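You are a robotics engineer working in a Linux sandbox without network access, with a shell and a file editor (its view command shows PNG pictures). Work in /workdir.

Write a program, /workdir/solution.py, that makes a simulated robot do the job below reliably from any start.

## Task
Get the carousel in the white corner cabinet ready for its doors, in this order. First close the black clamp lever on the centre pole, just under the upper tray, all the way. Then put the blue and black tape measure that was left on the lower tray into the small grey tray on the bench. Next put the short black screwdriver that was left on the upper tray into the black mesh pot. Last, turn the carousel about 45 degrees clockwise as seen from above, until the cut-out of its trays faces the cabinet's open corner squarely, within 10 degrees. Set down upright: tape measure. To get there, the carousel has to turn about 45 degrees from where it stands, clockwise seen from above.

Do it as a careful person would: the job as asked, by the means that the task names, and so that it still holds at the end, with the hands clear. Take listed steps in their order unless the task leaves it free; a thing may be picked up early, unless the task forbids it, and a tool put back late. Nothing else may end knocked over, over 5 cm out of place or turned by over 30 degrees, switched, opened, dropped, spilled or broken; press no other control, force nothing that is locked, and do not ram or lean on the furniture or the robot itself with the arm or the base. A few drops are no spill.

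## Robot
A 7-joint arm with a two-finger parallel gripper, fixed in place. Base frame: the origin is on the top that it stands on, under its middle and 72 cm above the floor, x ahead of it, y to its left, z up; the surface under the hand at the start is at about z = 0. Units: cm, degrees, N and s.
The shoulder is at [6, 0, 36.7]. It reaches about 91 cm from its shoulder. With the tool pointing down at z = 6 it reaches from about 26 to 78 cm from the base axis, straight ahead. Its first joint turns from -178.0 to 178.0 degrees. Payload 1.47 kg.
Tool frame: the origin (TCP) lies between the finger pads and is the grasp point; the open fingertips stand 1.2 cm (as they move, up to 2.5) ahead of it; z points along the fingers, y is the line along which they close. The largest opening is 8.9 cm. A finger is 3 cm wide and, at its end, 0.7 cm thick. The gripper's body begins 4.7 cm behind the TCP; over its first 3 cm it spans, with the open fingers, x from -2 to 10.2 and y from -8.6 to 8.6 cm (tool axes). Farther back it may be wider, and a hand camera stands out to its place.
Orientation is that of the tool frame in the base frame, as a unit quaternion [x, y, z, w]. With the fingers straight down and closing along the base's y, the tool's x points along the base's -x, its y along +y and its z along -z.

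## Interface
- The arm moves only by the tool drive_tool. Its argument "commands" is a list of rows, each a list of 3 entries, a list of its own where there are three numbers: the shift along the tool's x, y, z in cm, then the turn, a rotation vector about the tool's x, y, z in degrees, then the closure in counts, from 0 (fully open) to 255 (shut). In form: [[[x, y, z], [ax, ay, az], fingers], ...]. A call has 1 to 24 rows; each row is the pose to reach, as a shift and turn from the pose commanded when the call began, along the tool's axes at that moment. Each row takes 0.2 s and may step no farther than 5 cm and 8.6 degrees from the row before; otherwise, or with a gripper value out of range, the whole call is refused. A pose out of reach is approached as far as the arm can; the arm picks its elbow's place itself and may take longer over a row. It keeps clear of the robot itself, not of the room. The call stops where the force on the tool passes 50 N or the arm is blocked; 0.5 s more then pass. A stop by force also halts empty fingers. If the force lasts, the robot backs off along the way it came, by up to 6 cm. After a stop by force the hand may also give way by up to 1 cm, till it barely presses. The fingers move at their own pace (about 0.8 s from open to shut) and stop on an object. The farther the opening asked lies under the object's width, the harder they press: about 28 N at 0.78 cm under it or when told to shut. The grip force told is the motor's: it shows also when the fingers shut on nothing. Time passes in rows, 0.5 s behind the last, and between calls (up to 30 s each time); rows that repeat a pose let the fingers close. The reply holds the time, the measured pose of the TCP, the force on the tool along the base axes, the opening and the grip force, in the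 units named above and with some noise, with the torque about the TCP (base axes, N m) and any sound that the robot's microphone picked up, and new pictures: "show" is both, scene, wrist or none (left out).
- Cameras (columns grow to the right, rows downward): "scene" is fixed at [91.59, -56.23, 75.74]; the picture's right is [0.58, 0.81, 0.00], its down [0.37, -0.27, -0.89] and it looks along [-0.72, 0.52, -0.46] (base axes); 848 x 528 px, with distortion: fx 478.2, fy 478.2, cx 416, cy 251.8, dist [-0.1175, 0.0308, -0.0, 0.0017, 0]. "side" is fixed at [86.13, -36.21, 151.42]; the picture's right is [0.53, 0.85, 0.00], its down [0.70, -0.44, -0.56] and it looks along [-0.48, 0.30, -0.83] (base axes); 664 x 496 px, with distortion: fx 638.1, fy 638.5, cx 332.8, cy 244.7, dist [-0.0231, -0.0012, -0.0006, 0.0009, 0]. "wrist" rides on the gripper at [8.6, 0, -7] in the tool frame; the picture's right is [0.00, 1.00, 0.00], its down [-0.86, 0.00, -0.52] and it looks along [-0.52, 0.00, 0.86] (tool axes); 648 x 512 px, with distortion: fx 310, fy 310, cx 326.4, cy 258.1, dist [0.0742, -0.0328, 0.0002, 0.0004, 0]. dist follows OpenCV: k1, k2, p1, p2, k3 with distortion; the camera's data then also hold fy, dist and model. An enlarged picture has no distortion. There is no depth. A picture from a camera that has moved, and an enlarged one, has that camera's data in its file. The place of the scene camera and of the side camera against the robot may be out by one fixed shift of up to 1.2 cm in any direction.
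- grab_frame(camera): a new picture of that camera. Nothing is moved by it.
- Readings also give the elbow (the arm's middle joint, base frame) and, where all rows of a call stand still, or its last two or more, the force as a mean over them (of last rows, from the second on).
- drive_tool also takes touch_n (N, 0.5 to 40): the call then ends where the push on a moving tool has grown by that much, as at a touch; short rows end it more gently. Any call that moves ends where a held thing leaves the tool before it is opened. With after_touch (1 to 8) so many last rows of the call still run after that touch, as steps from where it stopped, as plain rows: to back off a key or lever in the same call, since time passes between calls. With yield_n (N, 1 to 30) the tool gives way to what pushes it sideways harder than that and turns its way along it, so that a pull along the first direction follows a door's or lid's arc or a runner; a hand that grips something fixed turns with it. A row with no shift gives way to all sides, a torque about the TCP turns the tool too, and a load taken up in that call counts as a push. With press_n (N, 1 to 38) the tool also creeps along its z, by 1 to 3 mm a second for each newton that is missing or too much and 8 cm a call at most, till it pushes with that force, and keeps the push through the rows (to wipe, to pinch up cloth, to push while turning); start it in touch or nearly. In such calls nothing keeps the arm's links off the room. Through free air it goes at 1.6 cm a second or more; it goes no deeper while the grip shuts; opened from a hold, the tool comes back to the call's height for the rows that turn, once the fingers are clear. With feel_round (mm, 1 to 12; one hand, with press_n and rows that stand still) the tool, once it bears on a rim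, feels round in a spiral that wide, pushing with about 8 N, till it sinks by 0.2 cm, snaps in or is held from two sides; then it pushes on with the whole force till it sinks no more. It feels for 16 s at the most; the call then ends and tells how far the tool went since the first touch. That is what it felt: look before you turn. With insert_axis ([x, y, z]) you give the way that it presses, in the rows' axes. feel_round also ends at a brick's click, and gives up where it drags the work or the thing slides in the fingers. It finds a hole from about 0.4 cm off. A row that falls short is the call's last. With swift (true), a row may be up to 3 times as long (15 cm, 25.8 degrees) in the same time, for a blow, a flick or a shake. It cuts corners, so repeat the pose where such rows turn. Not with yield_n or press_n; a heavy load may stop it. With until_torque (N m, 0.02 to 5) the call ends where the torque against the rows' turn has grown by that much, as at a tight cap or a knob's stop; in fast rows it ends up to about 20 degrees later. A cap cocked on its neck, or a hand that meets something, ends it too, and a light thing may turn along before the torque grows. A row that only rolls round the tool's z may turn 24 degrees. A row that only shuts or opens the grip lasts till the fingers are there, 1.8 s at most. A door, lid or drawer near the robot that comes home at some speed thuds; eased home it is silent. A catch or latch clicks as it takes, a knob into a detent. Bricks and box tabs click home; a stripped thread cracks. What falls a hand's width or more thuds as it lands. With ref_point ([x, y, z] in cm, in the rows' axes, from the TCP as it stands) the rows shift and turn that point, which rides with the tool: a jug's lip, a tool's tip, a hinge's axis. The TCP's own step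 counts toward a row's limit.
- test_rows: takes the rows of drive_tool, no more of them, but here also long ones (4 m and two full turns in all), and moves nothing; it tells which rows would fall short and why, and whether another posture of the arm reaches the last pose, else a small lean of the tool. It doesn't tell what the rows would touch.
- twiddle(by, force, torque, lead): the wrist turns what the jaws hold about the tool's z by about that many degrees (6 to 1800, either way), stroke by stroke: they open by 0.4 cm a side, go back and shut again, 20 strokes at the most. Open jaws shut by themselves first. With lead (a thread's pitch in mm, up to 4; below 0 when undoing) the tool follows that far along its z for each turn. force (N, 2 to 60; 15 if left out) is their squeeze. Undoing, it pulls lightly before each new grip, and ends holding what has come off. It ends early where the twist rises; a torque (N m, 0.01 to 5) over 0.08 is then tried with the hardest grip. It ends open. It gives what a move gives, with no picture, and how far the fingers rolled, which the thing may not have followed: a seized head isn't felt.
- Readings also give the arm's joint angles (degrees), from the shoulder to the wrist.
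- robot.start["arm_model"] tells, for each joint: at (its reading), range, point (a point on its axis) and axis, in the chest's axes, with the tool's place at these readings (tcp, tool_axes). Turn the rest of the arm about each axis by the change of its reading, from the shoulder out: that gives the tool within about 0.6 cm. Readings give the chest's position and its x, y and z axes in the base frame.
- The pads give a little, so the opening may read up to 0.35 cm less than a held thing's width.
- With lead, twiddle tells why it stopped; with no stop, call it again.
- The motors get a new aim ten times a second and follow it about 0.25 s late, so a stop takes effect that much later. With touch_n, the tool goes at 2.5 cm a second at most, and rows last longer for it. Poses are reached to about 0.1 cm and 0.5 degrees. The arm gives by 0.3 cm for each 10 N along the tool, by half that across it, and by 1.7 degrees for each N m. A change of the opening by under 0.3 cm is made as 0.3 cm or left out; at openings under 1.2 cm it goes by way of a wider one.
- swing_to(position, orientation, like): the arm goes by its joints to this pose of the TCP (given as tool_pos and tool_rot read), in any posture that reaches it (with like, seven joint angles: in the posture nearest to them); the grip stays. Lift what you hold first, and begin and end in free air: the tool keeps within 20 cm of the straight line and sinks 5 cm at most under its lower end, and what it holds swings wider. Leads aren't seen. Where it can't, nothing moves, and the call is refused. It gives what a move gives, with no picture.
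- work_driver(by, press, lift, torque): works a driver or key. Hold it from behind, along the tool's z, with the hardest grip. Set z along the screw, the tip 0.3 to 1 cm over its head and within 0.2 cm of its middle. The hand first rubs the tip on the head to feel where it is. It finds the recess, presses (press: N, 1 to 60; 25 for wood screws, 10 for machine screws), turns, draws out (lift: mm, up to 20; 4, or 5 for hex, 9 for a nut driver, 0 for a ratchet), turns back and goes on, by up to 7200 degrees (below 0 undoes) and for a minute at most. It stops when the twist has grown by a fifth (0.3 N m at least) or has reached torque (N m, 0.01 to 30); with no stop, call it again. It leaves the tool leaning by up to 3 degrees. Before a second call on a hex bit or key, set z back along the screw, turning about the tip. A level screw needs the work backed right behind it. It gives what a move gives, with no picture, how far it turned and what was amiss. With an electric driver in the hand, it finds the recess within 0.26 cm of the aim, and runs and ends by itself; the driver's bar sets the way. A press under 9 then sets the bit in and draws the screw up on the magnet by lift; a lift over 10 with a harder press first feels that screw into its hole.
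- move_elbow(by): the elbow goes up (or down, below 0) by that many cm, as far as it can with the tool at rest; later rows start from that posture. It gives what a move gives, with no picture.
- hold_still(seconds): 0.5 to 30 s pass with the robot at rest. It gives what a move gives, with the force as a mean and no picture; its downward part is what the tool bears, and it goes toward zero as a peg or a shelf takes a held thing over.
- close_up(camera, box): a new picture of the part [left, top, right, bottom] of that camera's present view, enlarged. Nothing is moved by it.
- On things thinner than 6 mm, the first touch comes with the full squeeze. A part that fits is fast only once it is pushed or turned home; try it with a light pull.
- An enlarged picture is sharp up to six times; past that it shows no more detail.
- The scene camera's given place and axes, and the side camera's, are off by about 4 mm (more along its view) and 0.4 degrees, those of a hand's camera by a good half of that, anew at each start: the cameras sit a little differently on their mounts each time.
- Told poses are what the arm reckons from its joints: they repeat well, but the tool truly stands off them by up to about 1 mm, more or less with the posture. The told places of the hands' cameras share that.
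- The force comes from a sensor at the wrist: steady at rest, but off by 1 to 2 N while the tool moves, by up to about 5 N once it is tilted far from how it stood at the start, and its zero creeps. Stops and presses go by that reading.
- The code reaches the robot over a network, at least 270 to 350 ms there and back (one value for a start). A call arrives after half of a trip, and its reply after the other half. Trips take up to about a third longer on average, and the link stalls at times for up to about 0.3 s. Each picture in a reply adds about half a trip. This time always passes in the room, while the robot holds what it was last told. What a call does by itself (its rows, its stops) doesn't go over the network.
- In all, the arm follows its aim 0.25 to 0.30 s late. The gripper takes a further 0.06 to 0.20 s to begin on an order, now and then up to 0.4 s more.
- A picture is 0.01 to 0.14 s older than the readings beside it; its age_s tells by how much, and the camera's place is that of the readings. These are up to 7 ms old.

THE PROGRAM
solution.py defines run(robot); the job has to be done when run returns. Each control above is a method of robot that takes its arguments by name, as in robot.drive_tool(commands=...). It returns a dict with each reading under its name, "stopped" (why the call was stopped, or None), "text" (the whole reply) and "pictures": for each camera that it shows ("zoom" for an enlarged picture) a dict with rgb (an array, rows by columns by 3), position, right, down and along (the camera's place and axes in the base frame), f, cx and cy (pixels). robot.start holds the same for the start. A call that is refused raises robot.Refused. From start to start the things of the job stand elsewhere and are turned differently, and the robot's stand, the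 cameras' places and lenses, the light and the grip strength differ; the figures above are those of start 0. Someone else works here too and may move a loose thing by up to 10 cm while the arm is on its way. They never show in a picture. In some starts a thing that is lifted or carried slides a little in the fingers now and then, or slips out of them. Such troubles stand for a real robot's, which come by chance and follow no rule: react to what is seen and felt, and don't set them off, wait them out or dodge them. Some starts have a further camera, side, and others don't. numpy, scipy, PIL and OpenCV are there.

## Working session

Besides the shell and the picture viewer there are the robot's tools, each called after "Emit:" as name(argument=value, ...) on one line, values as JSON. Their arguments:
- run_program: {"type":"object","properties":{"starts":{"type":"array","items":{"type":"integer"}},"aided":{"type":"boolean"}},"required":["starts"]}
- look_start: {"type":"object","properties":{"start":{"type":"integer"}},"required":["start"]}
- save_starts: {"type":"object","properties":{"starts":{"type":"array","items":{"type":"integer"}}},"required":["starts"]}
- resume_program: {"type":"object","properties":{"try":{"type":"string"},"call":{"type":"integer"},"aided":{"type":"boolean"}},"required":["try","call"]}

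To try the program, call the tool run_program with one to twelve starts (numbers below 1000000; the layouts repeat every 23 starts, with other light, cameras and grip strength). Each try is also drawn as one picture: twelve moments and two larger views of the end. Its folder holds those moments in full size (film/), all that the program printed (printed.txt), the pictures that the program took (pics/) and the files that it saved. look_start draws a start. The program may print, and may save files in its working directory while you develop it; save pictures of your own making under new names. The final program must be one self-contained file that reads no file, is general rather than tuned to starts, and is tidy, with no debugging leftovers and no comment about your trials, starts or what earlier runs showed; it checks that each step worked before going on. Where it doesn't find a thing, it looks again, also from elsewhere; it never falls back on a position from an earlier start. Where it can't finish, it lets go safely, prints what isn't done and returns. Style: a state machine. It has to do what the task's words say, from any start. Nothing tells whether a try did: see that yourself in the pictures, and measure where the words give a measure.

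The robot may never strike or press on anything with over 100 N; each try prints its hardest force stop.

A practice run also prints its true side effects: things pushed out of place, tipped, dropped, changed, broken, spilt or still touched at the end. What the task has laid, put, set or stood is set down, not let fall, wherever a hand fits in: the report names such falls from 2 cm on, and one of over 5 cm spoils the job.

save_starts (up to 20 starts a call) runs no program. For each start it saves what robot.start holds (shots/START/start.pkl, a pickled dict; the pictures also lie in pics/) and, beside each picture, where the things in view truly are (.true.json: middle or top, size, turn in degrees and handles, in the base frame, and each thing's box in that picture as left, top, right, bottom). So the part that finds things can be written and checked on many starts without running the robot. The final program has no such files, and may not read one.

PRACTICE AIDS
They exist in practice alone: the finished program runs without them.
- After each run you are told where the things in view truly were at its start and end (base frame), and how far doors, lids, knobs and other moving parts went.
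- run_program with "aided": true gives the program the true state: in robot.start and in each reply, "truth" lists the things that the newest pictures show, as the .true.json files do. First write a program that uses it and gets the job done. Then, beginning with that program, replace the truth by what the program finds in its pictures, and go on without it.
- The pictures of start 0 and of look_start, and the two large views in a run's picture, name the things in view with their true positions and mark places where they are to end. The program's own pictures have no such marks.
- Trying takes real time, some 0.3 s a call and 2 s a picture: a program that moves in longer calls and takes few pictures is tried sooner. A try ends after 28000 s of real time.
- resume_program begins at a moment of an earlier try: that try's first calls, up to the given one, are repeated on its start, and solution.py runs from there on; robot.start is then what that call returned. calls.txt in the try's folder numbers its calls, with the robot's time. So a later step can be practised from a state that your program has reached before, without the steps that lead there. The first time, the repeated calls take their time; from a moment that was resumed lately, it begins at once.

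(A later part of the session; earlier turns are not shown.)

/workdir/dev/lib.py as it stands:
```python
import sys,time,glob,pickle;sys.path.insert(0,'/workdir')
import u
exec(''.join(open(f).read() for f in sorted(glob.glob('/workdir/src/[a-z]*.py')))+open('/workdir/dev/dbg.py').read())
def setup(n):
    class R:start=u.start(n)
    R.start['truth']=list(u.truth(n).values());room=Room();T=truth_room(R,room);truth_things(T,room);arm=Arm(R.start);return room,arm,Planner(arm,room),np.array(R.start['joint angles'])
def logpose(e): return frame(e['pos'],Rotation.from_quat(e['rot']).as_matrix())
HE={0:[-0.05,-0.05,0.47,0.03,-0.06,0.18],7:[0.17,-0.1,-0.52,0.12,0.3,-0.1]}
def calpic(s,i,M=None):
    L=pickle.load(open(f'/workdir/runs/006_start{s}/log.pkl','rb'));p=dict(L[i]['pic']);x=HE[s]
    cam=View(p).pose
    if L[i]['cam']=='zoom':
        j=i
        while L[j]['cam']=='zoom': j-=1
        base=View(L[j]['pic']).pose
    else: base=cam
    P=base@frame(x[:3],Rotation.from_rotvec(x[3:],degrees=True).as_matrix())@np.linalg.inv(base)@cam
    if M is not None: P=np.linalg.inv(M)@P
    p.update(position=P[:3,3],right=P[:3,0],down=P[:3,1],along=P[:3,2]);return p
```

Emit:
run_program(starts=[147,148,149,150,151,152,153,154,155,156,157,158])

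```text
start 147: the program ran to its end; ended at 364 s after 202 calls; force stops 0; side effects: none; picture: runs/037_start147/film.png
truly, at the start (base frame, cm): tray clamp lever middle [14.2, 63.0, 30.8], turned to 70.0 degrees (shut 0.0, open 70.0); tape measure middle [18.0, 43.2, 12.7], turned 91.0 degrees; grey fittings tray top [32.7, -24.7, 0.3], turned -141.0 degrees; stubby screwdriver middle [21.1, 42.6, 42.6], turned -146.0 degrees; pen pot middle [13.6, -19.2, 4.9], turned 131.0 degrees; carousel middle [18.8, 71.3, 16.2], turned to 45.0 degrees (shut 0.0, open 360.0); upper left door holder middle [24.1, 48.3, 82.1], turned to 18.0 degrees (shut 0.0, open 19.0)
truly, at the end (base frame, cm): tray clamp lever middle [16.7, 69.5, 31.4], turned to 0.0 degrees (shut 0.0, open 70.0); tape measure middle [32.9, -24.5, 3.7], turned 24.0 degrees; grey fittings tray top [32.7, -24.7, 0.3], turned -141.0 degrees; stubby screwdriver middle [13.6, -19.1, 3.8], turned -167.0 degrees; pen pot middle [13.7, -19.2, 4.9], turned 131.0 degrees; carousel middle [21.0, 72.4, 16.2], turned to 0.0 degrees (shut 0.0, open 360.0); upper left door holder middle [8.1, 51.7, 82.1], turned to 0.0 degrees (shut 0.0, open 19.0); upper right door holder middle [34.3, 51.7, 82.1], turned to 0.0 degrees (shut 0.0, open 19.0)
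truly, parts that move: tray clamp lever turns from 0 (shut) to 70 (open) degrees: 70 at the start, 0 to 70 on the way, 0 at the end; carousel turns from 0 (shut) to 360 (open) degrees: 45 at the start, 0 to 45 on the way, 0 at the end; upper left door holder turns from 0 (shut) to 19 (open) degrees: 18 at the start, 0 to 18 on the way, 0 at the end; upper right door holder turns from 0 (shut) to 19 (open) degrees: 18 at the start, 0 to 18 on the way, 0 at the end; upper carousel tray slides from 0 (shut) to 120 (open) mm: -70 at the start, -70 to -70 on the way, -70 at the end; screwdriver reverse button slides from 0 (shut) to 3 (open) mm: -0 at the start, -0 to -0 on the way, -0 at the end; lower left door holder turns from 0 (shut) to 19 (open) degrees: 18 at the start, 0 to 18 on the way, 0 at the end; screwdriver forward button slides from 0 (shut) to 3 (open) mm: -0 at the start, -0 to -0 on the way, -0 at the end
lever: survey
lever: find_things
lever: check_lever
lever: close_lever
lever: check_lever
tape: pick
tape: check_lifted
tape: place
tape: check_placed
driver: pick
driver: check_lifted
driver: place
driver: pick
driver: check_lifted
driver: place
driver: check_placed
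turn: check_turn
turn: turn_carousel
turn: check_turn
The job is done.

start 148: the program ran to its end; ended at 388 s after 212 calls; force stops 0; side effects: none; picture: runs/037_start148/film.png
truly, at the start (base frame, cm): tray clamp lever middle [21.3, 55.9, 30.8], turned to 70.0 degrees (shut 0.0, open 70.0); tape measure middle [23.1, 40.6, 12.7], turned 14.0 degrees; grey fittings tray top [33.1, -28.1, 0.3], turned -40.0 degrees; stubby screwdriver middle [30.1, 46.2, 42.6], turned -24.0 degrees; pen pot middle [14.8, -23.2, 4.9], turned 19.0 degrees; carousel middle [25.9, 64.3, 16.2], turned to 45.0 degrees (shut 0.0, open 360.0); upper left door holder middle [31.2, 41.2, 82.1], turned to 18.0 degrees (shut 0.0, open 19.0)
truly, at the end (base frame, cm): tray clamp lever middle [23.8, 62.5, 31.4], turned to 0.0 degrees (shut 0.0, open 70.0); tape measure middle [33.1, -27.9, 3.7], turned 50.0 degrees; grey fittings tray top [33.1, -28.1, 0.3], turned -40.0 degrees; stubby screwdriver middle [14.7, -23.2, 3.8], turned -150.0 degrees; pen pot middle [14.8, -23.2, 4.9], turned 19.0 degrees; carousel middle [28.1, 65.3, 16.2], turned to 0.1 degrees (shut 0.0, open 360.0); upper left door holder middle [15.3, 44.6, 82.1], turned to 0.2 degrees (shut 0.0, open 19.0); upper right door holder middle [41.4, 44.7, 82.1], turned to 0.2 degrees (shut 0.0, open 19.0)
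truly, parts that move: tray clamp lever turns from 0 (shut) to 70 (open) degrees: 70 at the start, 0 to 70 on the way, 0 at the end; carousel turns from 0 (shut) to 360 (open) degrees: 45 at the start, 0.1 to 45 on the way, 0.1 at the end; upper left door holder turns from 0 (shut) to 19 (open) degrees: 18 at the start, 0.2 to 18 on the way, 0.2 at the end; upper carousel tray slides from 0 (shut) to 120 (open) mm: -70 at the start, -70 to -70 on the way, -70 at the end; upper right door holder turns from 0 (shut) to 19 (open) degrees: 18 at the start, 0.2 to 18 on the way, 0.2 at the end; screwdriver reverse button slides from 0 (shut) to 3 (open) mm: -0 at the start, -0 to -0 on the way, -0 at the end; screwdriver forward button slides from 0 (shut) to 3 (open) mm: -0 at the start, -0 to -0 on the way, -0 at the end; screwdriver bit holder turns from 0 (shut) to 360 (open) degrees: 0 at the start, 0 to 0 on the way, 0 at the end
lever: survey
lever: find_things
lever: check_lever
lever: close_lever
lever: check_lever
tape: pick
tape: check_lifted
tape: place
tape: check_placed
driver: pick
driver: check_lifted
driver: place
driver: pick
driver: check_lifted
driver: place
driver: check_placed
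turn: check_turn
turn: turn_carousel
turn: check_turn
The job is done.

start 149: the program ran to its end; ended at 394 s after 216 calls; force stops 0; side effects: none; picture: runs/037_start149/film.png
truly, at the start (base frame, cm): tray clamp lever middle [17.7, 59.4, 30.8], turned to 70.0 degrees (shut 0.0, open 70.0); tape measure middle [17.3, 33.2, 12.7], turned 45.0 degrees; grey fittings tray top [40.8, -35.9, 0.3], turned 50.0 degrees; stubby screwdriver middle [14.5, 38.5, 42.6], turned 16.0 degrees; pen pot middle [17.9, -24.0, 4.9], turned -93.0 degrees; carousel middle [22.4, 67.8, 16.2], turned to 45.0 degrees (shut 0.0, open 360.0)
truly, at the end (base frame, cm): tray clamp lever middle [20.3, 66.0, 31.4], turned to 0.0 degrees (shut 0.0, open 70.0); tape measure middle [40.8, -35.2, 3.7], turned -100.0 degrees; grey fittings tray top [40.8, -35.9, 0.3], turned 50.0 degrees; stubby screwdriver middle [17.2, -24.4, 5.2], turned 29.0 degrees; pen pot middle [17.9, -24.0, 4.9], turned -93.0 degrees; carousel middle [24.5, 68.9, 16.2], turned to -0.0 degrees (shut 0.0, open 360.0); upper left door holder middle [11.7, 48.2, 82.1], turned to 0.0 degrees (shut 0.0, open 19.0); upper right door holder middle [37.8, 48.2, 82.1], turned to 0.0 degrees (shut 0.0, open 19.0)
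truly, parts that move: tray clamp lever turns from 0 (shut) to 70 (open) degrees: 70 at the start, 0 to 70 on the way, 0 at the end; carousel turns from 0 (shut) to 360 (open) degrees: 45 at the start, 0 to 45 on the way, -0 at the end; upper left door holder turns from 0 (shut) to 19 (open) degrees: 18 at the start, 0 to 18 on the way, 0 at the end; upper right door holder turns from 0 (shut) to 19 (open) degrees: 18 at the start, 0 to 18 on the way, 0 at the end; upper carousel tray slides from 0 (shut) to 120 (open) mm: -70 at the start, -70 to -70 on the way, -70 at the end; screwdriver reverse button slides from 0 (shut) to 3 (open) mm: -0 at the start, -0 to -0 on the way, -0 at the end; screwdriver bit holder turns from 0 (shut) to 360 (open) degrees: 0 at the start, 0 to 0 on the way, 0 at the end; lower left door holder turns from 0 (shut) to 19 (open) degrees: 18 at the start, 0 to 18 on the way, 0 at the end
lever: survey
lever: find_things
lever: check_lever
lever: close_lever
lever: check_lever
tape: pick
tape: check_lifted
tape: place
tape: check_placed
driver: pick
  setback: the held thing left the fingers
driver: recover
driver: pick
driver: check_lifted
driver: place
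driver: pick
driver: check_lifted
driver: place
driver: check_placed
turn: check_turn
turn: turn_carousel
turn: check_turn
The job is done.

start 150: the program ran to its end; ended at 356 s after 191 calls; force stops 0; side effects: none; picture: runs/037_start150/film.png
truly, at the start (base frame, cm): tray clamp lever middle [14.2, 63.0, 30.8], turned to 70.0 degrees (shut 0.0, open 70.0); tape measure middle [14.1, 56.3, 12.7], turned 178.0 degrees; grey fittings tray top [28.9, -38.2, 0.3], turned 69.0 degrees; stubby screwdriver middle [6.3, 42.9, 42.6], turned 167.0 degrees; pen pot middle [14.6, -21.1, 4.9], turned -68.0 degrees; carousel middle [18.8, 71.3, 16.2], turned to 45.0 degrees (shut 0.0, open 360.0); upper left door holder middle [24.1, 48.3, 82.1], turned to 18.0 degrees (shut 0.0, open 19.0)
truly, at the end (base frame, cm): tray clamp lever middle [16.7, 69.5, 31.4], turned to 0.0 degrees (shut 0.0, open 70.0); tape measure middle [29.8, -38.3, 3.7], turned -20.0 degrees; grey fittings tray top [28.9, -38.2, 0.3], turned 69.0 degrees; stubby screwdriver middle [13.9, -20.5, 5.1], turned -45.0 degrees; pen pot middle [14.6, -21.1, 4.9], turned -68.0 degrees; carousel middle [21.0, 72.4, 16.2], turned to 0.0 degrees (shut 0.0, open 360.0); upper right door holder middle [34.3, 51.7, 82.1], turned to 0.1 degrees (shut 0.0, open 19.0); upper left door holder middle [8.1, 51.7, 82.1], turned to 0.1 degrees (shut 0.0, open 19.0)
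truly, parts that move: tray clamp lever turns from 0 (shut) to 70 (open) degrees: 70 at the start, 0 to 70 on the way, 0 at the end; carousel turns from 0 (shut) to 360 (open) degrees: 45 at the start, 0 to 45 on the way, 0 at the end; upper left door holder turns from 0 (shut) to 19 (open) degrees: 18 at the start, 0.1 to 18 on the way, 0.1 at the end; upper carousel tray slides from 0 (shut) to 120 (open) mm: -70 at the start, -70 to -70 on the way, -70 at the end; screwdriver reverse button slides from 0 (shut) to 3 (open) mm: -0 at the start, -0 to -0 on the way, -0 at the end; lower left door holder turns from 0 (shut) to 19 (open) degrees: 18 at the start, 0.1 to 18 on the way, 0.1 at the end; screwdriver forward button slides from 0 (shut) to 3 (open) mm: -0 at the start, -0 to -0 on the way, -0 at the end; screwdriver bit holder turns from 0 (shut) to 360 (open) degrees: 0 at the start, 0 to 0 on the way, 0 at the end
lever: survey
lever: find_things
lever: check_lever
lever: close_lever
lever: check_lever
tape: pick
tape: check_lifted
tape: place
tape: check_placed
driver: pick
driver: check_lifted
driver: place
driver: check_placed
turn: check_turn
turn: turn_carousel
turn: check_turn
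The job is done.

start 151: the program ran to its end; ended at 359 s after 194 calls; force stops 0; side effects: none; picture: runs/037_start151/film.png
truly, at the start (base frame, cm): tray clamp lever middle [10.6, 66.5, 30.8], turned to 70.0 degrees (shut 0.0, open 70.0); tape measure middle [10.7, 41.8, 12.7], turned -12.0 degrees; grey fittings tray top [26.0, -32.9, 0.3], turned 98.0 degrees; stubby screwdriver middle [7.6, 47.7, 42.6], turned 141.0 degrees; pen pot middle [10.5, -20.1, 4.9], turned 115.0 degrees; carousel middle [15.3, 74.9, 16.2], turned to 45.0 degrees (shut 0.0, open 360.0); upper left door holder middle [20.6, 51.8, 82.1], turned to 18.0 degrees (shut 0.0, open 19.0)
truly, at the end (base frame, cm): tray clamp lever middle [13.2, 73.1, 31.4], turned to 0.0 degrees (shut 0.0, open 70.0); tape measure middle [26.0, -33.2, 3.7], turned 82.0 degrees; grey fittings tray top [26.0, -32.9, 0.3], turned 98.0 degrees; stubby screwdriver middle [10.6, -19.1, 5.0], turned -91.0 degrees; pen pot middle [10.5, -20.1, 4.9], turned 115.0 degrees; carousel middle [17.4, 75.9, 16.2], turned to 0.1 degrees (shut 0.0, open 360.0); upper right door holder middle [30.8, 55.3, 82.1], turned to 0.2 degrees (shut 0.0, open 19.0); upper left door holder middle [4.6, 55.2, 82.1], turned to 0.2 degrees (shut 0.0, open 19.0)
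truly, parts that move: tray clamp lever turns from 0 (shut) to 70 (open) degrees: 70 at the start, 0 to 70 on the way, 0 at the end; carousel turns from 0 (shut) to 360 (open) degrees: 45 at the start, 0.1 to 45 on the way, 0.1 at the end; upper left door holder turns from 0 (shut) to 19 (open) degrees: 18 at the start, 0.2 to 18 on the way, 0.2 at the end; upper carousel tray slides from 0 (shut) to 120 (open) mm: -70 at the start, -70 to -70 on the way, -70 at the end; lower left door holder turns from 0 (shut) to 19 (open) degrees: 18 at the start, 0.2 to 18 on the way, 0.2 at the end; screwdriver bit holder turns from 0 (shut) to 360 (open) degrees: 0 at the start, 0 to 0 on the way, 0 at the end; lower right door holder turns from 0 (shut) to 19 (open) degrees: 18 at the start, 18 to 18 on the way, 18 at the end; screwdriver forward button slides from 0 (shut) to 3 (open) mm: -0 at the start, -0 to -0 on the way, -0 at the end
lever: survey
lever: find_things
lever: check_lever
lever: close_lever
lever: check_lever
tape: pick
tape: check_lifted
tape: place
tape: check_placed
driver: pick
driver: check_lifted
driver: place
driver: check_placed
turn: check_turn
turn: turn_carousel
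turn: check_turn
The job is done.

start 152: the program ran to its end; ended at 411 s after 231 calls; force stops 0; side effects: none; picture: runs/037_start152/film.png
truly, at the start (base frame, cm): tray clamp lever middle [54.6, 39.5, 30.8], turned to 70.0 degrees (shut 0.0, open 70.0); tape measure middle [40.8, 25.3, 12.7], turned 117.0 degrees; grey fittings tray top [4.3, -44.1, 0.3], turned 27.0 degrees; stubby screwdriver middle [43.0, 33.0, 42.6], turned -170.0 degrees; pen pot middle [4.7, -22.3, 4.9], turned -160.0 degrees; carousel middle [63.8, 42.1, 16.2], turned to 45.0 degrees (shut 0.0, open 360.0); upper left door holder middle [51.2, 22.0, 82.1], turned to 18.0 degrees (shut 0.0, open 19.0)
truly, at the end (base frame, cm): tray clamp lever middle [61.0, 42.3, 31.4], turned to 0.0 degrees (shut 0.0, open 70.0); tape measure middle [3.9, -41.5, 3.7], turned 28.0 degrees; grey fittings tray top [4.3, -44.1, 0.3], turned 27.0 degrees; stubby screwdriver middle [5.6, -22.4, 4.6], turned -178.0 degrees; pen pot middle [4.9, -22.3, 4.9], turned -160.0 degrees; carousel middle [66.0, 41.3, 16.2], turned to 0.1 degrees (shut 0.0, open 360.0); upper right door holder middle [60.8, 17.3, 82.1], turned to 0.1 degrees (shut 0.0, open 19.0); upper left door holder middle [42.3, 35.8, 82.1], turned to 0.1 degrees (shut 0.0, open 19.0)
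truly, parts that move: tray clamp lever turns from 0 (shut) to 70 (open) degrees: 70 at the start, 0 to 70 on the way, 0 at the end; carousel turns from 0 (shut) to 360 (open) degrees: 45 at the start, 0.1 to 45.2 on the way, 0.1 at the end; upper left door holder turns from 0 (shut) to 19 (open) degrees: 18 at the start, 0.1 to 18 on the way, 0.1 at the end; upper carousel tray slides from 0 (shut) to 120 (open) mm: -70 at the start, -70 to -70 on the way, -70 at the end; screwdriver reverse button slides from 0 (shut) to 3 (open) mm: -0 at the start, -0 to -0 on the way, -0 at the end; lower left door holder turns from 0 (shut) to 19 (open) degrees: 18 at the start, 0.1 to 18 on the way, 0.1 at the end; screwdriver bit holder turns from 0 (shut) to 360 (open) degrees: 0 at the start, 0 to 0 on the way, 0 at the end; lower right door holder turns from 0 (shut) to 19 (open) degrees: 18 at the start, 18 to 18 on the way, 18 at the end
lever: survey
lever: find_things
lever: check_lever
lever: close_lever
lever: check_lever
tape: pick
tape: check_lifted
tape: place
tape: check_placed
driver: pick
driver: check_lifted
driver: place
driver: pick
driver: check_lifted
driver: place
driver: check_placed
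turn: check_turn
turn: turn_carousel
turn: check_turn
The job is done.

start 153: the program ran to its end; ended at 362 s after 210 calls; force stops 0; side effects: none; picture: runs/037_start153/film.png
truly, at the start (base frame, cm): tray clamp lever middle [14.2, 63.0, 30.8], turned to 70.0 degrees (shut 0.0, open 70.0); tape measure middle [23.6, 39.9, 12.7], turned 72.0 degrees; grey fittings tray top [33.4, -38.9, 0.3], turned -83.0 degrees; stubby screwdriver middle [20.0, 34.4, 42.6], turned -153.0 degrees; pen pot middle [16.9, -19.9, 4.9], turned 60.0 degrees; carousel middle [18.8, 71.3, 16.2], turned to 45.0 degrees (shut 0.0, open 360.0); upper left door holder middle [24.1, 48.3, 82.1], turned to 18.0 degrees (shut 0.0, open 19.0)
truly, at the end (base frame, cm): tray clamp lever middle [16.7, 69.5, 31.4], turned to 0.0 degrees (shut 0.0, open 70.0); tape measure middle [33.4, -38.9, 3.7], turned -81.0 degrees; grey fittings tray top [33.4, -38.9, 0.3], turned -83.0 degrees; stubby screwdriver middle [16.2, -19.9, 5.2], turned -1.0 degrees; pen pot middle [16.9, -19.9, 4.9], turned 60.0 degrees; carousel middle [21.0, 72.4, 16.2], turned to -0.1 degrees (shut 0.0, open 360.0); upper right door holder middle [34.2, 51.7, 82.1], turned to 0.1 degrees (shut 0.0, open 19.0); upper left door holder middle [8.1, 51.7, 82.1], turned to 0.1 degrees (shut 0.0, open 19.0)
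truly, parts that move: tray clamp lever turns from 0 (shut) to 70 (open) degrees: 70 at the start, 0 to 70 on the way, 0 at the end; carousel turns from 0 (shut) to 360 (open) degrees: 45 at the start, -0.1 to 45 on the way, -0.1 at the end; upper left door holder turns from 0 (shut) to 19 (open) degrees: 18 at the start, 0.1 to 18 on the way, 0.1 at the end; upper carousel tray slides from 0 (shut) to 120 (open) mm: -70 at the start, -70 to -70 on the way, -70 at the end; screwdriver reverse button slides from 0 (shut) to 3 (open) mm: -0 at the start, -0 to -0 on the way, -0 at the end; screwdriver forward button slides from 0 (shut) to 3 (open) mm: -0 at the start, -0 to -0 on the way, -0 at the end; lower left door holder turns from 0 (shut) to 19 (open) degrees: 18 at the start, 0.1 to 18 on the way, 0.1 at the end; screwdriver bit holder turns from 0 (shut) to 360 (open) degrees: 0 at the start, 0 to 0 on the way, 0 at the end
lever: survey
lever: find_things
lever: check_lever
lever: close_lever
lever: check_lever
tape: pick
tape: check_lifted
tape: place
tape: check_placed
driver: pick
  setback: the hand met something on its way in
driver: pick
driver: check_lifted
driver: place
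driver: pick
driver: check_lifted
driver: place
driver: check_placed
turn: check_turn
turn: turn_carousel
turn: check_turn
The job is done.

start 154: the program ran to its end; ended at 296 s after 169 calls; force stops 0; side effects: none; picture: runs/037_start154/film.png
truly, at the start (base frame, cm): tray clamp lever middle [21.3, 55.9, 30.8], turned to 70.0 degrees (shut 0.0, open 70.0); tape measure middle [16.1, 45.2, 12.7], turned 116.0 degrees; grey fittings tray top [41.1, -32.6, 0.3], turned -129.0 degrees; stubby screwdriver middle [16.0, 35.4, 42.6], turned 155.0 degrees; pen pot middle [22.2, -15.1, 4.9], turned -83.0 degrees; carousel middle [25.9, 64.3, 16.2], turned to 45.0 degrees (shut 0.0, open 360.0)
truly, at the end (base frame, cm): tray clamp lever middle [23.8, 62.5, 31.4], turned to 0.0 degrees (shut 0.0, open 70.0); tape measure middle [43.3, -34.1, 3.7], turned 21.0 degrees; grey fittings tray top [41.1, -32.6, 0.3], turned -129.0 degrees; stubby screwdriver middle [21.5, -15.5, 5.2], turned 31.0 degrees; pen pot middle [22.2, -15.2, 4.9], turned -82.0 degrees; carousel middle [28.1, 65.3, 16.2], turned to 0.1 degrees (shut 0.0, open 360.0); upper left door holder middle [15.3, 44.6, 82.1], turned to 0.2 degrees (shut 0.0, open 19.0); upper right door holder middle [41.4, 44.7, 82.1], turned to 0.2 degrees (shut 0.0, open 19.0)
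truly, parts that move: tray clamp lever turns from 0 (shut) to 70 (open) degrees: 70 at the start, 0 to 70 on the way, 0 at the end; carousel turns from 0 (shut) to 360 (open) degrees: 45 at the start, 0.1 to 45.3 on the way, 0.1 at the end; upper left door holder turns from 0 (shut) to 19 (open) degrees: 18 at the start, 0.2 to 18 on the way, 0.2 at the end; upper right door holder turns from 0 (shut) to 19 (open) degrees: 18 at the start, 0.2 to 18 on the way, 0.2 at the end; upper carousel tray slides from 0 (shut) to 120 (open) mm: -70 at the start, -70 to -70 on the way, -70 at the end; screwdriver reverse button slides from 0 (shut) to 3 (open) mm: -0 at the start, -0 to -0 on the way, -0 at the end; screwdriver forward button slides from 0 (shut) to 3 (open) mm: -0 at the start, -0 to -0 on the way, -0 at the end; screwdriver bit holder turns from 0 (shut) to 360 (open) degrees: 0 at the start, 0 to 0 on the way, 0 at the end
lever: survey
lever: find_things
lever: check_lever
lever: close_lever
lever: check_lever
tape: pick
tape: check_lifted
tape: place
tape: check_placed
driver: pick
driver: check_lifted
driver: place
driver: check_placed
turn: check_turn
turn: turn_carousel
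turn: check_turn
The job is done.

start 155: the program ran to its end; ended at 353 s after 190 calls; force stops 0; side effects: none; picture: runs/037_start155/film.png
truly, at the start (base frame, cm): tray clamp lever middle [21.2, 55.9, 30.8], turned to 70.0 degrees (shut 0.0, open 70.0); tape measure middle [18.3, 42.6, 12.7], turned 90.0 degrees; grey fittings tray top [40.8, -38.2, 0.3], turned -93.0 degrees; stubby screwdriver middle [32.1, 40.2, 42.6], turned -35.0 degrees; pen pot middle [18.7, -30.3, 4.9], turned 86.0 degrees; carousel middle [25.9, 64.3, 16.2], turned to 45.0 degrees (shut 0.0, open 360.0); upper left door holder middle [31.2, 41.2, 82.1], turned to 18.0 degrees (shut 0.0, open 19.0)
truly, at the end (base frame, cm): tray clamp lever middle [23.8, 62.5, 31.4], turned to 0.0 degrees (shut 0.0, open 70.0); tape measure middle [38.4, -38.2, 3.7], turned -92.0 degrees; grey fittings tray top [40.8, -38.2, 0.3], turned -93.0 degrees; stubby screwdriver middle [17.7, -29.8, 5.2], turned -30.0 degrees; pen pot middle [18.7, -30.3, 4.9], turned 86.0 degrees; carousel middle [28.0, 65.3, 16.2], turned to 0.1 degrees (shut 0.0, open 360.0); upper left door holder middle [15.2, 44.6, 82.1], turned to 0.2 degrees (shut 0.0, open 19.0); upper right door holder middle [41.4, 44.7, 82.1], turned to 0.2 degrees (shut 0.0, open 19.0)
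truly, parts that move: tray clamp lever turns from 0 (shut) to 70 (open) degrees: 70 at the start, 0 to 70 on the way, 0 at the end; carousel turns from 0 (shut) to 360 (open) degrees: 45 at the start, 0.1 to 92 on the way, 0.1 at the end; upper left door holder turns from 0 (shut) to 19 (open) degrees: 18 at the start, 0.2 to 18 on the way, 0.2 at the end; upper right door holder turns from 0 (shut) to 19 (open) degrees: 18 at the start, 0.2 to 18 on the way, 0.2 at the end; upper carousel tray slides from 0 (shut) to 120 (open) mm: -70 at the start, -70 to -70 on the way, -70 at the end; screwdriver reverse button slides from 0 (shut) to 3 (open) mm: -0 at the start, -0 to -0 on the way, -0 at the end; screwdriver forward button slides from 0 (shut) to 3 (open) mm: -0 at the start, -0 to -0 on the way, -0 at the end; screwdriver bit holder turns from 0 (shut) to 360 (open) degrees: 0 at the start, 0 to 0 on the way, 0 at the end
lever: survey
lever: find_things
lever: check_lever
lever: close_lever
lever: check_lever
tape: pick
tape: check_lifted
tape: place
  setback: the tape has slid between the fingers
tape: place
tape: check_placed
driver: pick
driver: check_lifted
driver: place
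driver: check_placed
turn: check_turn
turn: turn_carousel
turn: check_turn
The job is done.

start 156: the program ran to its end; ended at 298 s after 179 calls; force stops 0; side effects: none; picture: runs/037_start156/film.png
truly, at the start (base frame, cm): tray clamp lever middle [54.6, 34.5, 30.8], turned to 70.0 degrees (shut 0.0, open 70.0); tape measure middle [41.7, 16.1, 12.7], turned 3.0 degrees; grey fittings tray top [0.3, -45.6, 0.3], turned 66.0 degrees; stubby screwdriver middle [35.0, 23.8, 42.6], turned 125.0 degrees; pen pot middle [2.6, -31.1, 4.9], turned 5.0 degrees; carousel middle [63.8, 37.1, 16.2], turned to 45.0 degrees (shut 0.0, open 360.0); upper left door holder middle [51.2, 17.0, 82.1], turned to 18.0 degrees (shut 0.0, open 19.0)
truly, at the end (base frame, cm): tray clamp lever middle [61.0, 37.3, 31.4], turned to 0.0 degrees (shut 0.0, open 70.0); tape measure middle [1.0, -44.1, 3.7], turned -53.0 degrees; grey fittings tray top [0.3, -45.6, 0.3], turned 66.0 degrees; stubby screwdriver middle [2.3, -30.1, 5.2], turned -91.0 degrees; pen pot middle [2.6, -31.1, 4.9], turned 5.0 degrees; carousel middle [66.0, 36.3, 16.2], turned to 0.1 degrees (shut 0.0, open 360.0); upper left door holder middle [42.3, 30.7, 82.1], turned to 0.2 degrees (shut 0.0, open 19.0); upper right door holder middle [60.8, 12.3, 82.1], turned to 0.2 degrees (shut 0.0, open 19.0)
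truly, parts that move: tray clamp lever turns from 0 (shut) to 70 (open) degrees: 70 at the start, 0 to 70 on the way, 0 at the end; carousel turns from 0 (shut) to 360 (open) degrees: 45 at the start, 0.1 to 45 on the way, 0.1 at the end; upper left door holder turns from 0 (shut) to 19 (open) degrees: 18 at the start, 0.2 to 18 on the way, 0.2 at the end; upper right door holder turns from 0 (shut) to 19 (open) degrees: 18 at the start, 0.2 to 18 on the way, 0.2 at the end; upper carousel tray slides from 0 (shut) to 120 (open) mm: -70 at the start, -70 to -70 on the way, -70 at the end; screwdriver reverse button slides from 0 (shut) to 3 (open) mm: -0 at the start, -0 to -0 on the way, -0 at the end; screwdriver forward button slides from 0 (shut) to 3 (open) mm: -0 at the start, -0 to -0 on the way, -0 at the end; screwdriver bit holder turns from 0 (shut) to 360 (open) degrees: 0 at the start, 0 to 0 on the way, 0 at the end
lever: survey
lever: find_things
lever: check_lever
lever: close_lever
lever: check_lever
tape: pick
tape: check_lifted
tape: place
tape: check_placed
driver: pick
driver: check_lifted
driver: place
driver: check_placed
turn: check_turn
turn: turn_carousel
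turn: check_turn
The job is done.

start 157: the program ran to its end; ended at 326 s after 181 calls; force stops 0; side effects: none; picture: runs/037_start157/film.png
truly, at the start (base frame, cm): tray clamp lever middle [14.2, 63.0, 30.8], turned to 70.0 degrees (shut 0.0, open 70.0); tape measure middle [20.4, 38.0, 12.7], turned -66.0 degrees; grey fittings tray top [26.0, -34.1, 0.3], turned -46.0 degrees; stubby screwdriver middle [20.0, 51.1, 42.6], turned 125.0 degrees; pen pot middle [19.8, -15.7, 4.9], turned 112.0 degrees; carousel middle [18.8, 71.3, 16.2], turned to 45.0 degrees (shut 0.0, open 360.0); upper left door holder middle [24.1, 48.3, 82.1], turned to 18.0 degrees (shut 0.0, open 19.0)
truly, at the end (base frame, cm): tray clamp lever middle [16.7, 69.5, 31.4], turned to 0.0 degrees (shut 0.0, open 70.0); tape measure middle [26.2, -34.4, 3.7], turned 133.0 degrees; grey fittings tray top [26.0, -34.1, 0.3], turned -46.0 degrees; stubby screwdriver middle [19.1, -15.8, 5.2], turned 2.0 degrees; pen pot middle [19.7, -15.7, 4.9], turned 112.0 degrees; carousel middle [21.0, 72.4, 16.2], turned to 0.1 degrees (shut 0.0, open 360.0); upper right door holder middle [34.3, 51.7, 82.1], turned to 0.2 degrees (shut 0.0, open 19.0); upper left door holder middle [8.2, 51.7, 82.1], turned to 0.2 degrees (shut 0.0, open 19.0)
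truly, parts that move: tray clamp lever turns from 0 (shut) to 70 (open) degrees: 70 at the start, 0 to 70 on the way, 0 at the end; carousel turns from 0 (shut) to 360 (open) degrees: 45 at the start, 0.1 to 45 on the way, 0.1 at the end; upper left door holder turns from 0 (shut) to 19 (open) degrees: 18 at the start, 0.2 to 18 on the way, 0.2 at the end; upper carousel tray slides from 0 (shut) to 120 (open) mm: -70 at the start, -70 to -70 on the way, -70 at the end; screwdriver reverse button slides from 0 (shut) to 3 (open) mm: -0 at the start, -0 to -0 on the way, -0 at the end; lower left door holder turns from 0 (shut) to 19 (open) degrees: 18 at the start, 0.2 to 18 on the way, 0.2 at the end; screwdriver forward button slides from 0 (shut) to 3 (open) mm: -0 at the start, -0 to -0 on the way, -0 at the end; screwdriver bit holder turns from 0 (shut) to 360 (open) degrees: 0 at the start, 0 to 0 on the way, 0 at the end
lever: survey
lever: find_things
lever: check_lever
lever: close_lever
lever: check_lever
tape: pick
tape: check_lifted
tape: place
tape: check_placed
driver: pick
driver: check_lifted
driver: place
driver: check_placed
turn: check_turn
turn: turn_carousel
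turn: check_turn
The job is done.

start 158: the program ran to its end; ended at 328 s after 185 calls; force stops 0; side effects: none; picture: runs/037_start158/film.png
truly, at the start (base frame, cm): tray clamp lever middle [14.2, 63.0, 30.8], turned to 70.0 degrees (shut 0.0, open 70.0); tape measure middle [17.2, 57.4, 12.7], turned 150.0 degrees; grey fittings tray top [32.4, -31.5, 0.3], turned -179.0 degrees; stubby screwdriver middle [7.0, 56.4, 42.6], turned 118.0 degrees; pen pot middle [10.6, -20.8, 4.9], turned 125.0 degrees; carousel middle [18.8, 71.3, 16.2], turned to 45.0 degrees (shut 0.0, open 360.0); upper left door holder middle [24.1, 48.3, 82.1], turned to 18.0 degrees (shut 0.0, open 19.0)
truly, at the end (base frame, cm): tray clamp lever middle [16.7, 69.5, 31.4], turned to 0.0 degrees (shut 0.0, open 70.0); tape measure middle [32.5, -34.0, 3.7], turned -180.0 degrees; grey fittings tray top [32.4, -31.5, 0.3], turned -179.0 degrees; stubby screwdriver middle [10.4, -19.9, 4.9], turned -96.0 degrees; pen pot middle [10.6, -20.8, 4.9], turned 125.0 degrees; carousel middle [21.0, 72.4, 16.2], turned to 0.1 degrees (shut 0.0, open 360.0); upper right door holder middle [34.3, 51.7, 82.1], turned to 0.2 degrees (shut 0.0, open 19.0); upper left door holder middle [8.2, 51.7, 82.1], turned to 0.2 degrees (shut 0.0, open 19.0)
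truly, parts that move: tray clamp lever turns from 0 (shut) to 70 (open) degrees: 70 at the start, 0 to 70 on the way, 0 at the end; carousel turns from 0 (shut) to 360 (open) degrees: 45 at the start, 0.1 to 45 on the way, 0.1 at the end; upper left door holder turns from 0 (shut) to 19 (open) degrees: 18 at the start, 0.2 to 18 on the way, 0.2 at the end; upper right door holder turns from 0 (shut) to 19 (open) degrees: 18 at the start, 0.2 to 18 on the way, 0.2 at the end; upper carousel tray slides from 0 (shut) to 120 (open) mm: -70 at the start, -70 to -70 on the way, -70 at the end; screwdriver reverse button slides from 0 (shut) to 3 (open) mm: -0 at the start, -0 to -0 on the way, -0 at the end; lower left door holder turns from 0 (shut) to 19 (open) degrees: 18 at the start, 0.2 to 18 on the way, 0.2 at the end; screwdriver forward button slides from 0 (shut) to 3 (open) mm: -0 at the start, -0 to -0 on the way, -0 at the end
lever: survey
lever: find_things
lever: check_lever
lever: close_lever
lever: check_lever
tape: pick
tape: check_lifted
tape: place
tape: check_placed
driver: pick
driver: check_lifted
driver: place
driver: check_placed
turn: check_turn
turn: turn_carousel
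turn: check_turn
The job is done.
```

View /workdir/runs/037_start155/film.png

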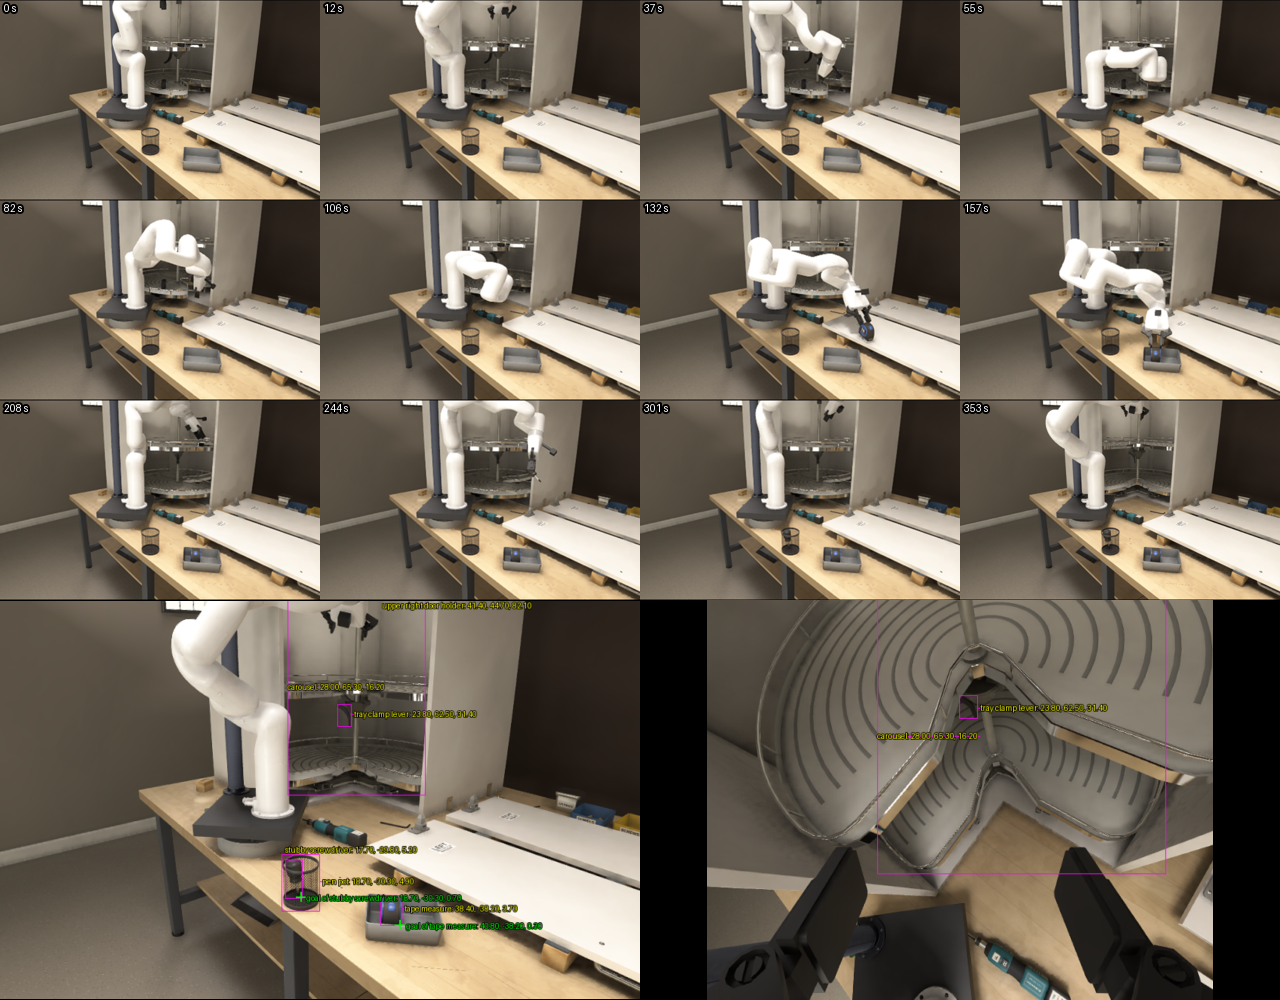

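```bash
cd /workdir && ls runs/037_start155 runs/037_start155/pics runs/037_start155/film; sed -n 1,125p runs/037_start155/calls.txt | cut -c1-260; cat dev/y1.py; cat dev/sheet.py
```

```text
runs/037_start155:
calls.txt
film
film.png
pics
printed.txt
solution.py

runs/037_start155/film:
00_0s.png
01_12s.png
02_37s.png
03_55s.png
04_82s.png
05_106s.png
06_132s.png
07_157s.png
08_208s.png
09_244s.png
10_301s.png
11_353s.png

runs/037_start155/pics:
000_scene.json
000_scene.png
000_side.json
000_side.png
000_wrist.json
000_wrist.png
001_wrist.json
001_wrist.png
002_scene.json
002_scene.png
003_side.json
003_side.png
006_wrist.json
006_wrist.png
008_wrist.json
008_wrist.png
011_wrist.json
011_wrist.png
012_zoom.json
012_zoom.png
016_wrist.json
016_wrist.png
017_zoom.json
017_zoom.png
018_wrist.json
018_wrist.png
019_zoom.json
019_zoom.png
023_wrist.json
023_wrist.png
024_zoom.json
024_zoom.png
025_wrist.json
025_wrist.png
026_zoom.json
026_zoom.png
052_wrist.json
052_wrist.png
053_zoom.json
053_zoom.png
054_wrist.json
054_wrist.png
055_zoom.json
055_zoom.png
068_wrist.json
068_wrist.png
073_wrist.json
073_wrist.png
105_wrist.json
105_wrist.png
108_wrist.json
108_wrist.png
109_wrist.json
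109_wrist.png
112_wrist.json
112_wrist.png
115_wrist.json
115_wrist.png
116_wrist.json
116_wrist.png
128_wrist.json
128_wrist.png
129_zoom.json
129_zoom.png
130_zoom.json
130_zoom.png
135_wrist.json
135_wrist.png
136_zoom.json
136_zoom.png
147_wrist.json
147_wrist.png
152_wrist.json
152_wrist.png
178_wrist.json
178_wrist.png
180_wrist.json
180_wrist.png
182_wrist.json
182_wrist.png
195_wrist.json
195_wrist.png
196_zoom.json
196_zoom.png
198_zoom.json
198_zoom.png
203_wrist.json
203_wrist.png
226_wrist.json
226_wrist.png
1 0.2 s grab_frame
2 0.7 s grab_frame
3 1.1 s grab_frame
4 6.0 s swing_to
5 6.4 s grab_frame
6 8.5 s swing_to
7 8.9 s grab_frame
8 12.1 s swing_to
9 12.4 s grab_frame
10 13.2 s close_up
11 16.2 s swing_to
12 18.0 s swing_to
13 18.3 s grab_frame
14 18.9 s close_up
15 19.4 s grab_frame
16 20.1 s close_up
17 22.9 s swing_to
18 24.5 s swing_to
19 24.8 s grab_frame
20 26.0 s close_up
21 27.4 s grab_frame
22 28.0 s close_up
23 30.3 s drive_tool
24 36.8 s swing_to
25 38.7 s swing_to
26 40.2 s swing_to
27 41.9 s swing_to
28 43.2 s swing_to
29 44.6 s swing_to
30 45.9 s swing_to
31 47.1 s swing_to
32 48.3 s swing_to
33 49.4 s swing_to
34 55.1 s drive_tool
35 57.8 s drive_tool
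36 59.6 s drive_tool
37 62.6 s swing_to
38 64.6 s swing_to
39 66.1 s swing_to
40 68.2 s drive_tool
41 68.5 s grab_frame
42 69.1 s close_up
43 69.6 s grab_frame
44 71.5 s close_up
45 77.2 s drive_tool
46 80.5 s swing_to
47 82.5 s swing_to
48 84.2 s swing_to
49 85.5 s swing_to
50 86.8 s swing_to
51 87.9 s swing_to
52 89.1 s swing_to
53 91.4 s swing_to
54 91.7 s grab_frame
55 97.2 s drive_tool
56 98.8 s drive_tool
57 100.7 s drive_tool
58 101.0 s grab_frame
59 105.8 s swing_to
60 107.0 s swing_to
61 108.3 s swing_to
62 110.3 s swing_to
63 111.6 s swing_to
64 113.6 s swing_to
65 114.8 s swing_to
66 116.0 s swing_to
67 117.2 s swing_to
68 118.3 s swing_to
69 119.5 s swing_to
70 120.7 s swing_to
71 121.8 s swing_to
72 122.9 s swing_to
73 124.1 s swing_to
74 125.3 s swing_to
75 126.5 s swing_to
76 127.6 s swing_to
77 128.8 s swing_to
78 129.9 s swing_to
79 131.1 s swing_to
80 132.2 s swing_to
81 133.3 s swing_to
82 134.6 s swing_to
83 135.8 s swing_to
84 136.9 s swing_to
85 137.3 s grab_frame
86 139.8 s drive_tool
87 140.1 s grab_frame
88 140.6 s grab_frame
89 143.5 s swing_to
90 144.8 s swing_to
91 145.2 s grab_frame
92 147.6 s drive_tool
93 147.9 s grab_frame
94 148.4 s grab_frame
95 151.5 s drive_tool
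96 152.8 s drive_tool
97 156.8 s drive_tool
98 158.5 s drive_tool
99 159.9 s drive_tool
100 162.8 s drive_tool
101 164.9 s swing_to
102 166.9 s swing_to
103 168.3 s drive_tool
104 168.7 s grab_frame
105 169.3 s close_up
106 170.4 s close_up
107 173.3 s swing_to
108 174.8 s swing_to
109 177.1 s swing_to
110 177.4 s grab_frame
111 178.7 s close_up
112 196.7 s drive_tool
113 200.7 s swing_to
114 202.2 s swing_to
115 203.9 s swing_to
116 205.7 s swing_to
117 207.7 s swing_to
118 209.4 s swing_to
119 210.5 s swing_to
120 210.8 s grab_frame
121 215.5 s drive_tool
122 217.0 s drive_tool
123 219.0 s drive_tool
124 219.3 s grab_frame
125 228.4 s swing_to
from lib import *
import json,os
from PIL import Image
def pic(run,n):
    f=glob.glob(f'/workdir/runs/{run}/pics/{n:03d}_*.json')[0];d=json.load(open(f));d['rgb']=np.array(Image.open(f[:-5]+'.png').convert('RGB'));return d
if __name__=='__main__':
    run=sys.argv[1];s=int(run.split('start')[1]);room,arm,pl,q=setup(s%23);R=RibFit()
    for a in sys.argv[2:]:
        n,l=int(a[:-1]),UPPER_TRAY if a[-1]=='u' else LOWER_TRAY
        p=pic(run,n);v=View(p,R.mount);pole=R.add(v,room.carousel,l)
        print(n,p.get('time_s'),None if pole is None else np.round(pole-room.cabinet[:3,3],2),rib_turn(v,room.cabinet,l))
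import sys,cv2,numpy as np,glob
ims=[];d=None
for n in sys.argv[1:]:
    if not n.isdigit(): d=n;continue
    f=glob.glob(f'/workdir/runs/{d}/pics/{int(n):03d}_*.png')[0];im=cv2.resize(cv2.imread(f),(400,316),interpolation=cv2.INTER_AREA)
    im=np.clip(255*(im/255.)**0.7,0,255).astype(np.uint8)
    cv2.putText(im,d[4:]+' '+f.split('/')[-1][:-4],(4,16),0,0.55,(0,255,255),1);ims.append(im)
while len(ims)%3: ims.append(ims[0]*0)
cv2.imwrite('/workdir/m.png',np.vstack([np.hstack(ims[i:i+3]) for i in range(0,len(ims),3)]))
```

```bash
cd /workdir && python3 dev/sheet.py 037_start155 68 73 105 108 109 116; ls dev | head -150; cat runs/037_start155/pics/073_wrist.json
```

```text
aid.py
aid0.py
dbg.py
drop.py
e1.py
e2.py
e3.py
e4.py
e5.py
e6.py
e7.py
e8.py
e9.py
ed.py
fake.py
g1.py
g10.py
g11.py
g12.py
g13.py
g14.py
g15.py
g2.py
g3.py
g4.py
g5.py
g6.py
g7.py
g8.py
g9.py
held.pkl
kin.py
lay.py
lib.py
log.pkl
m1.py
m2.py
m3.py
mk.sh
mk0.sh
mounts.pkl
moves.pkl
paths.pkl
plot.py
pots.pkl
probe.py
run.py
rundrop.py
runpot.py
s1.py
s2.py
s3.py
s4.py
s5.py
s6.py
sheet.py
src_016
src_017
src_021
src_025
src_026
src_029
sw.pkl
t1.py
tapes.pkl
trays.pkl
u.py
v1.py
v10.py
v11.py
v12.py
v13.py
v14.py
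v15.py
v16.py
v17.py
v18.py
v19.py
v2.py
v20.py
v21.py
v22.py
v23.py
v24.py
v25.py
v26.py
v27.py
v28.py
v29.py
v3.py
v4.py
v5.py
v6.py
v7.py
v8.py
v9.py
w1.py
w10.py
w2.py
w3.py
w4.py
w5.py
w6.py
w7.py
w8.py
w9.py
x1.py
x10.npy
x10.py
x11.py
x12.py
x13.py
x14.py
x15.py
x16.py
x17.py
x18.py
x19.py
x2.py
x20.py
x21.py
x3.npy
x3.py
x4.py
x5.py
x6.py
x7.py
x8.npy
x8.py
x9.py
y1.py
y2.py
y3.py
y4.py
{"position": [18.11, 39.89, 27.95], "right": [0.999, -0.0431, -0.001], "down": [-0.0382, -0.8739, -0.4846], "along": [0.0199, 0.4842, -0.8747], "f": 310.0, "cx": 326.4, "cy": 258.1, "fy": 310.0, "dist": [0.0742, -0.0328, 0.0002, 0.0004, 0], "model": "radial", "age_s": 0.04}
```

View /workdir/m.png

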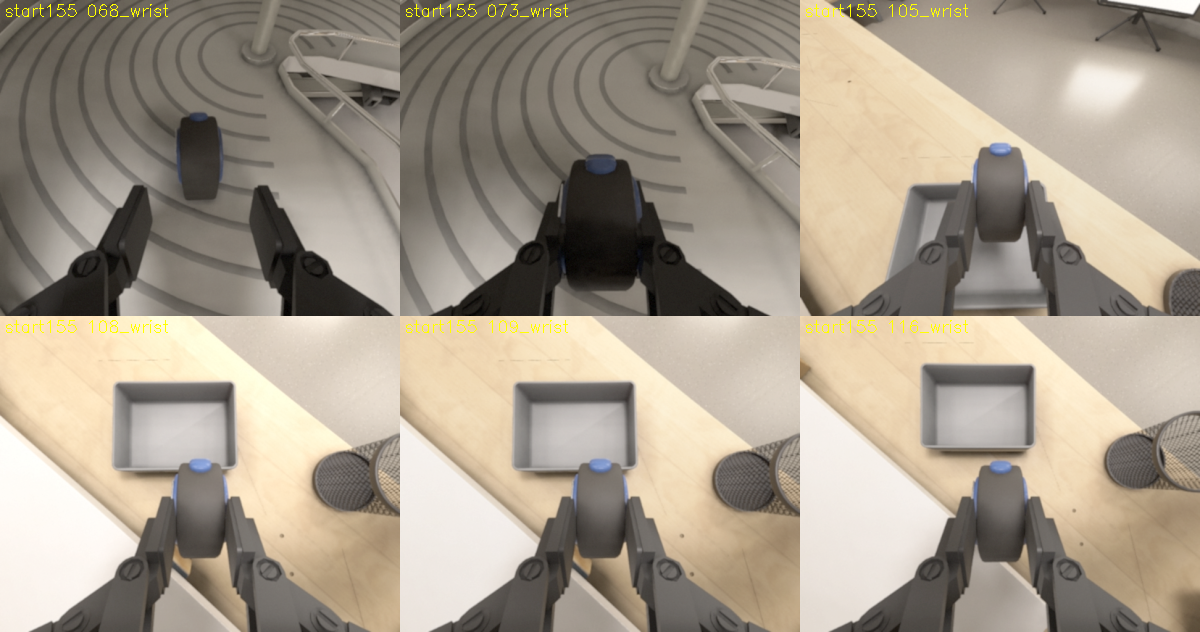

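```bash
cd /workdir && cp -r src dev/src_037 && cp solution.py dev/solution_037.py && cat dev/probe.py; cat dev/lib.py; cat dev/y2.py | head -40
```

```text
def run(robot):
    r=robot.grab_frame(camera='wrist');s=robot.start
    P=frame(s['tool_pos'],Rotation.from_quat(s['tool_rot']).as_matrix())
    T={t['name']:t for t in r['truth']}
    t=T['tape measure'];print('tool',s['tool_pos'],'in tool',to_local(P,t['centre']).round(2),t['centre'],t['yaw'],t.get('tilt'),T.get('carousel',{}).get('now'))
import sys,time,glob,pickle;sys.path.insert(0,'/workdir')
import u
exec(''.join(open(f).read() for f in sorted(glob.glob('/workdir/src/[a-z]*.py')))+open('/workdir/dev/dbg.py').read())
def setup(n):
    class R:start=u.start(n)
    R.start['truth']=list(u.truth(n).values());room=Room();T=truth_room(R,room);truth_things(T,room);arm=Arm(R.start);return room,arm,Planner(arm,room),np.array(R.start['joint angles'])
def logpose(e): return frame(e['pos'],Rotation.from_quat(e['rot']).as_matrix())
HE={0:[-0.05,-0.05,0.47,0.03,-0.06,0.18],7:[0.17,-0.1,-0.52,0.12,0.3,-0.1]}
def calpic(s,i,M=None):
    L=pickle.load(open(f'/workdir/runs/006_start{s}/log.pkl','rb'));p=dict(L[i]['pic']);x=HE[s]
    cam=View(p).pose
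    if L[i]['cam']=='zoom':
        j=i
        while L[j]['cam']=='zoom': j-=1
        base=View(L[j]['pic']).pose
    else: base=cam
    P=base@frame(x[:3],Rotation.from_rotvec(x[3:],degrees=True).as_matrix())@np.linalg.inv(base)@cam
    if M is not None: P=np.linalg.inv(M)@P
    p.update(position=P[:3,3],right=P[:3,0],down=P[:3,1],along=P[:3,2]);return p
import os
from lib import *
from multiprocessing import Pool
cv2.setNumThreads(1)
def one(a):
    n,turn=a
    room,arm,pl,q0=setup(n);room.lever_opening=0;room.turn=turn;room.things={}
    opts=[(r,f,l) for r in (32,29,22) for f in(1,-1) for l in (240,180,140,115,95)]
    o='L%d turn %d: '%(n,turn)
    for last in (-0.7,turn/2):
        C=np.array([turning_course(room.cabinet,turn,last,*x) for x in opts])
        hr=np.minimum(pl.hand_clearance(C[:,[0,-1]],4.0).min(1)-1,pl.hand_clearance(C[:,2],4.0)-0.3)
        good=np.nonzero(hr>0)[0];idx=np.repeat(good,24);qq,ok=pl.postures(C[idx,0],q0)
        f,l,rm=pl.ease(qq[ok],C[idx[ok]],4.0,None);k=np.argsort(-rm)
        best={}
        for i in k:
            if rm[i]>0: best.setdefault(opts[idx[ok][i]],round(rm[i],1))
        o+='\n   to %.0f hand %d n>0 %d best %s'%(last,len(good),(rm>0).sum(),' '.join('%d/%d/%d:%.1f'%(*a,b) for a,b in list(best.items())[:12]))
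    return o.replace('np.float64','')
if __name__=='__main__':
    for r in Pool(2).imap(one,[(n,t) for n in (1,13,14) for t in (45,62,80,100,-20)]): print(r,flush=True)
```

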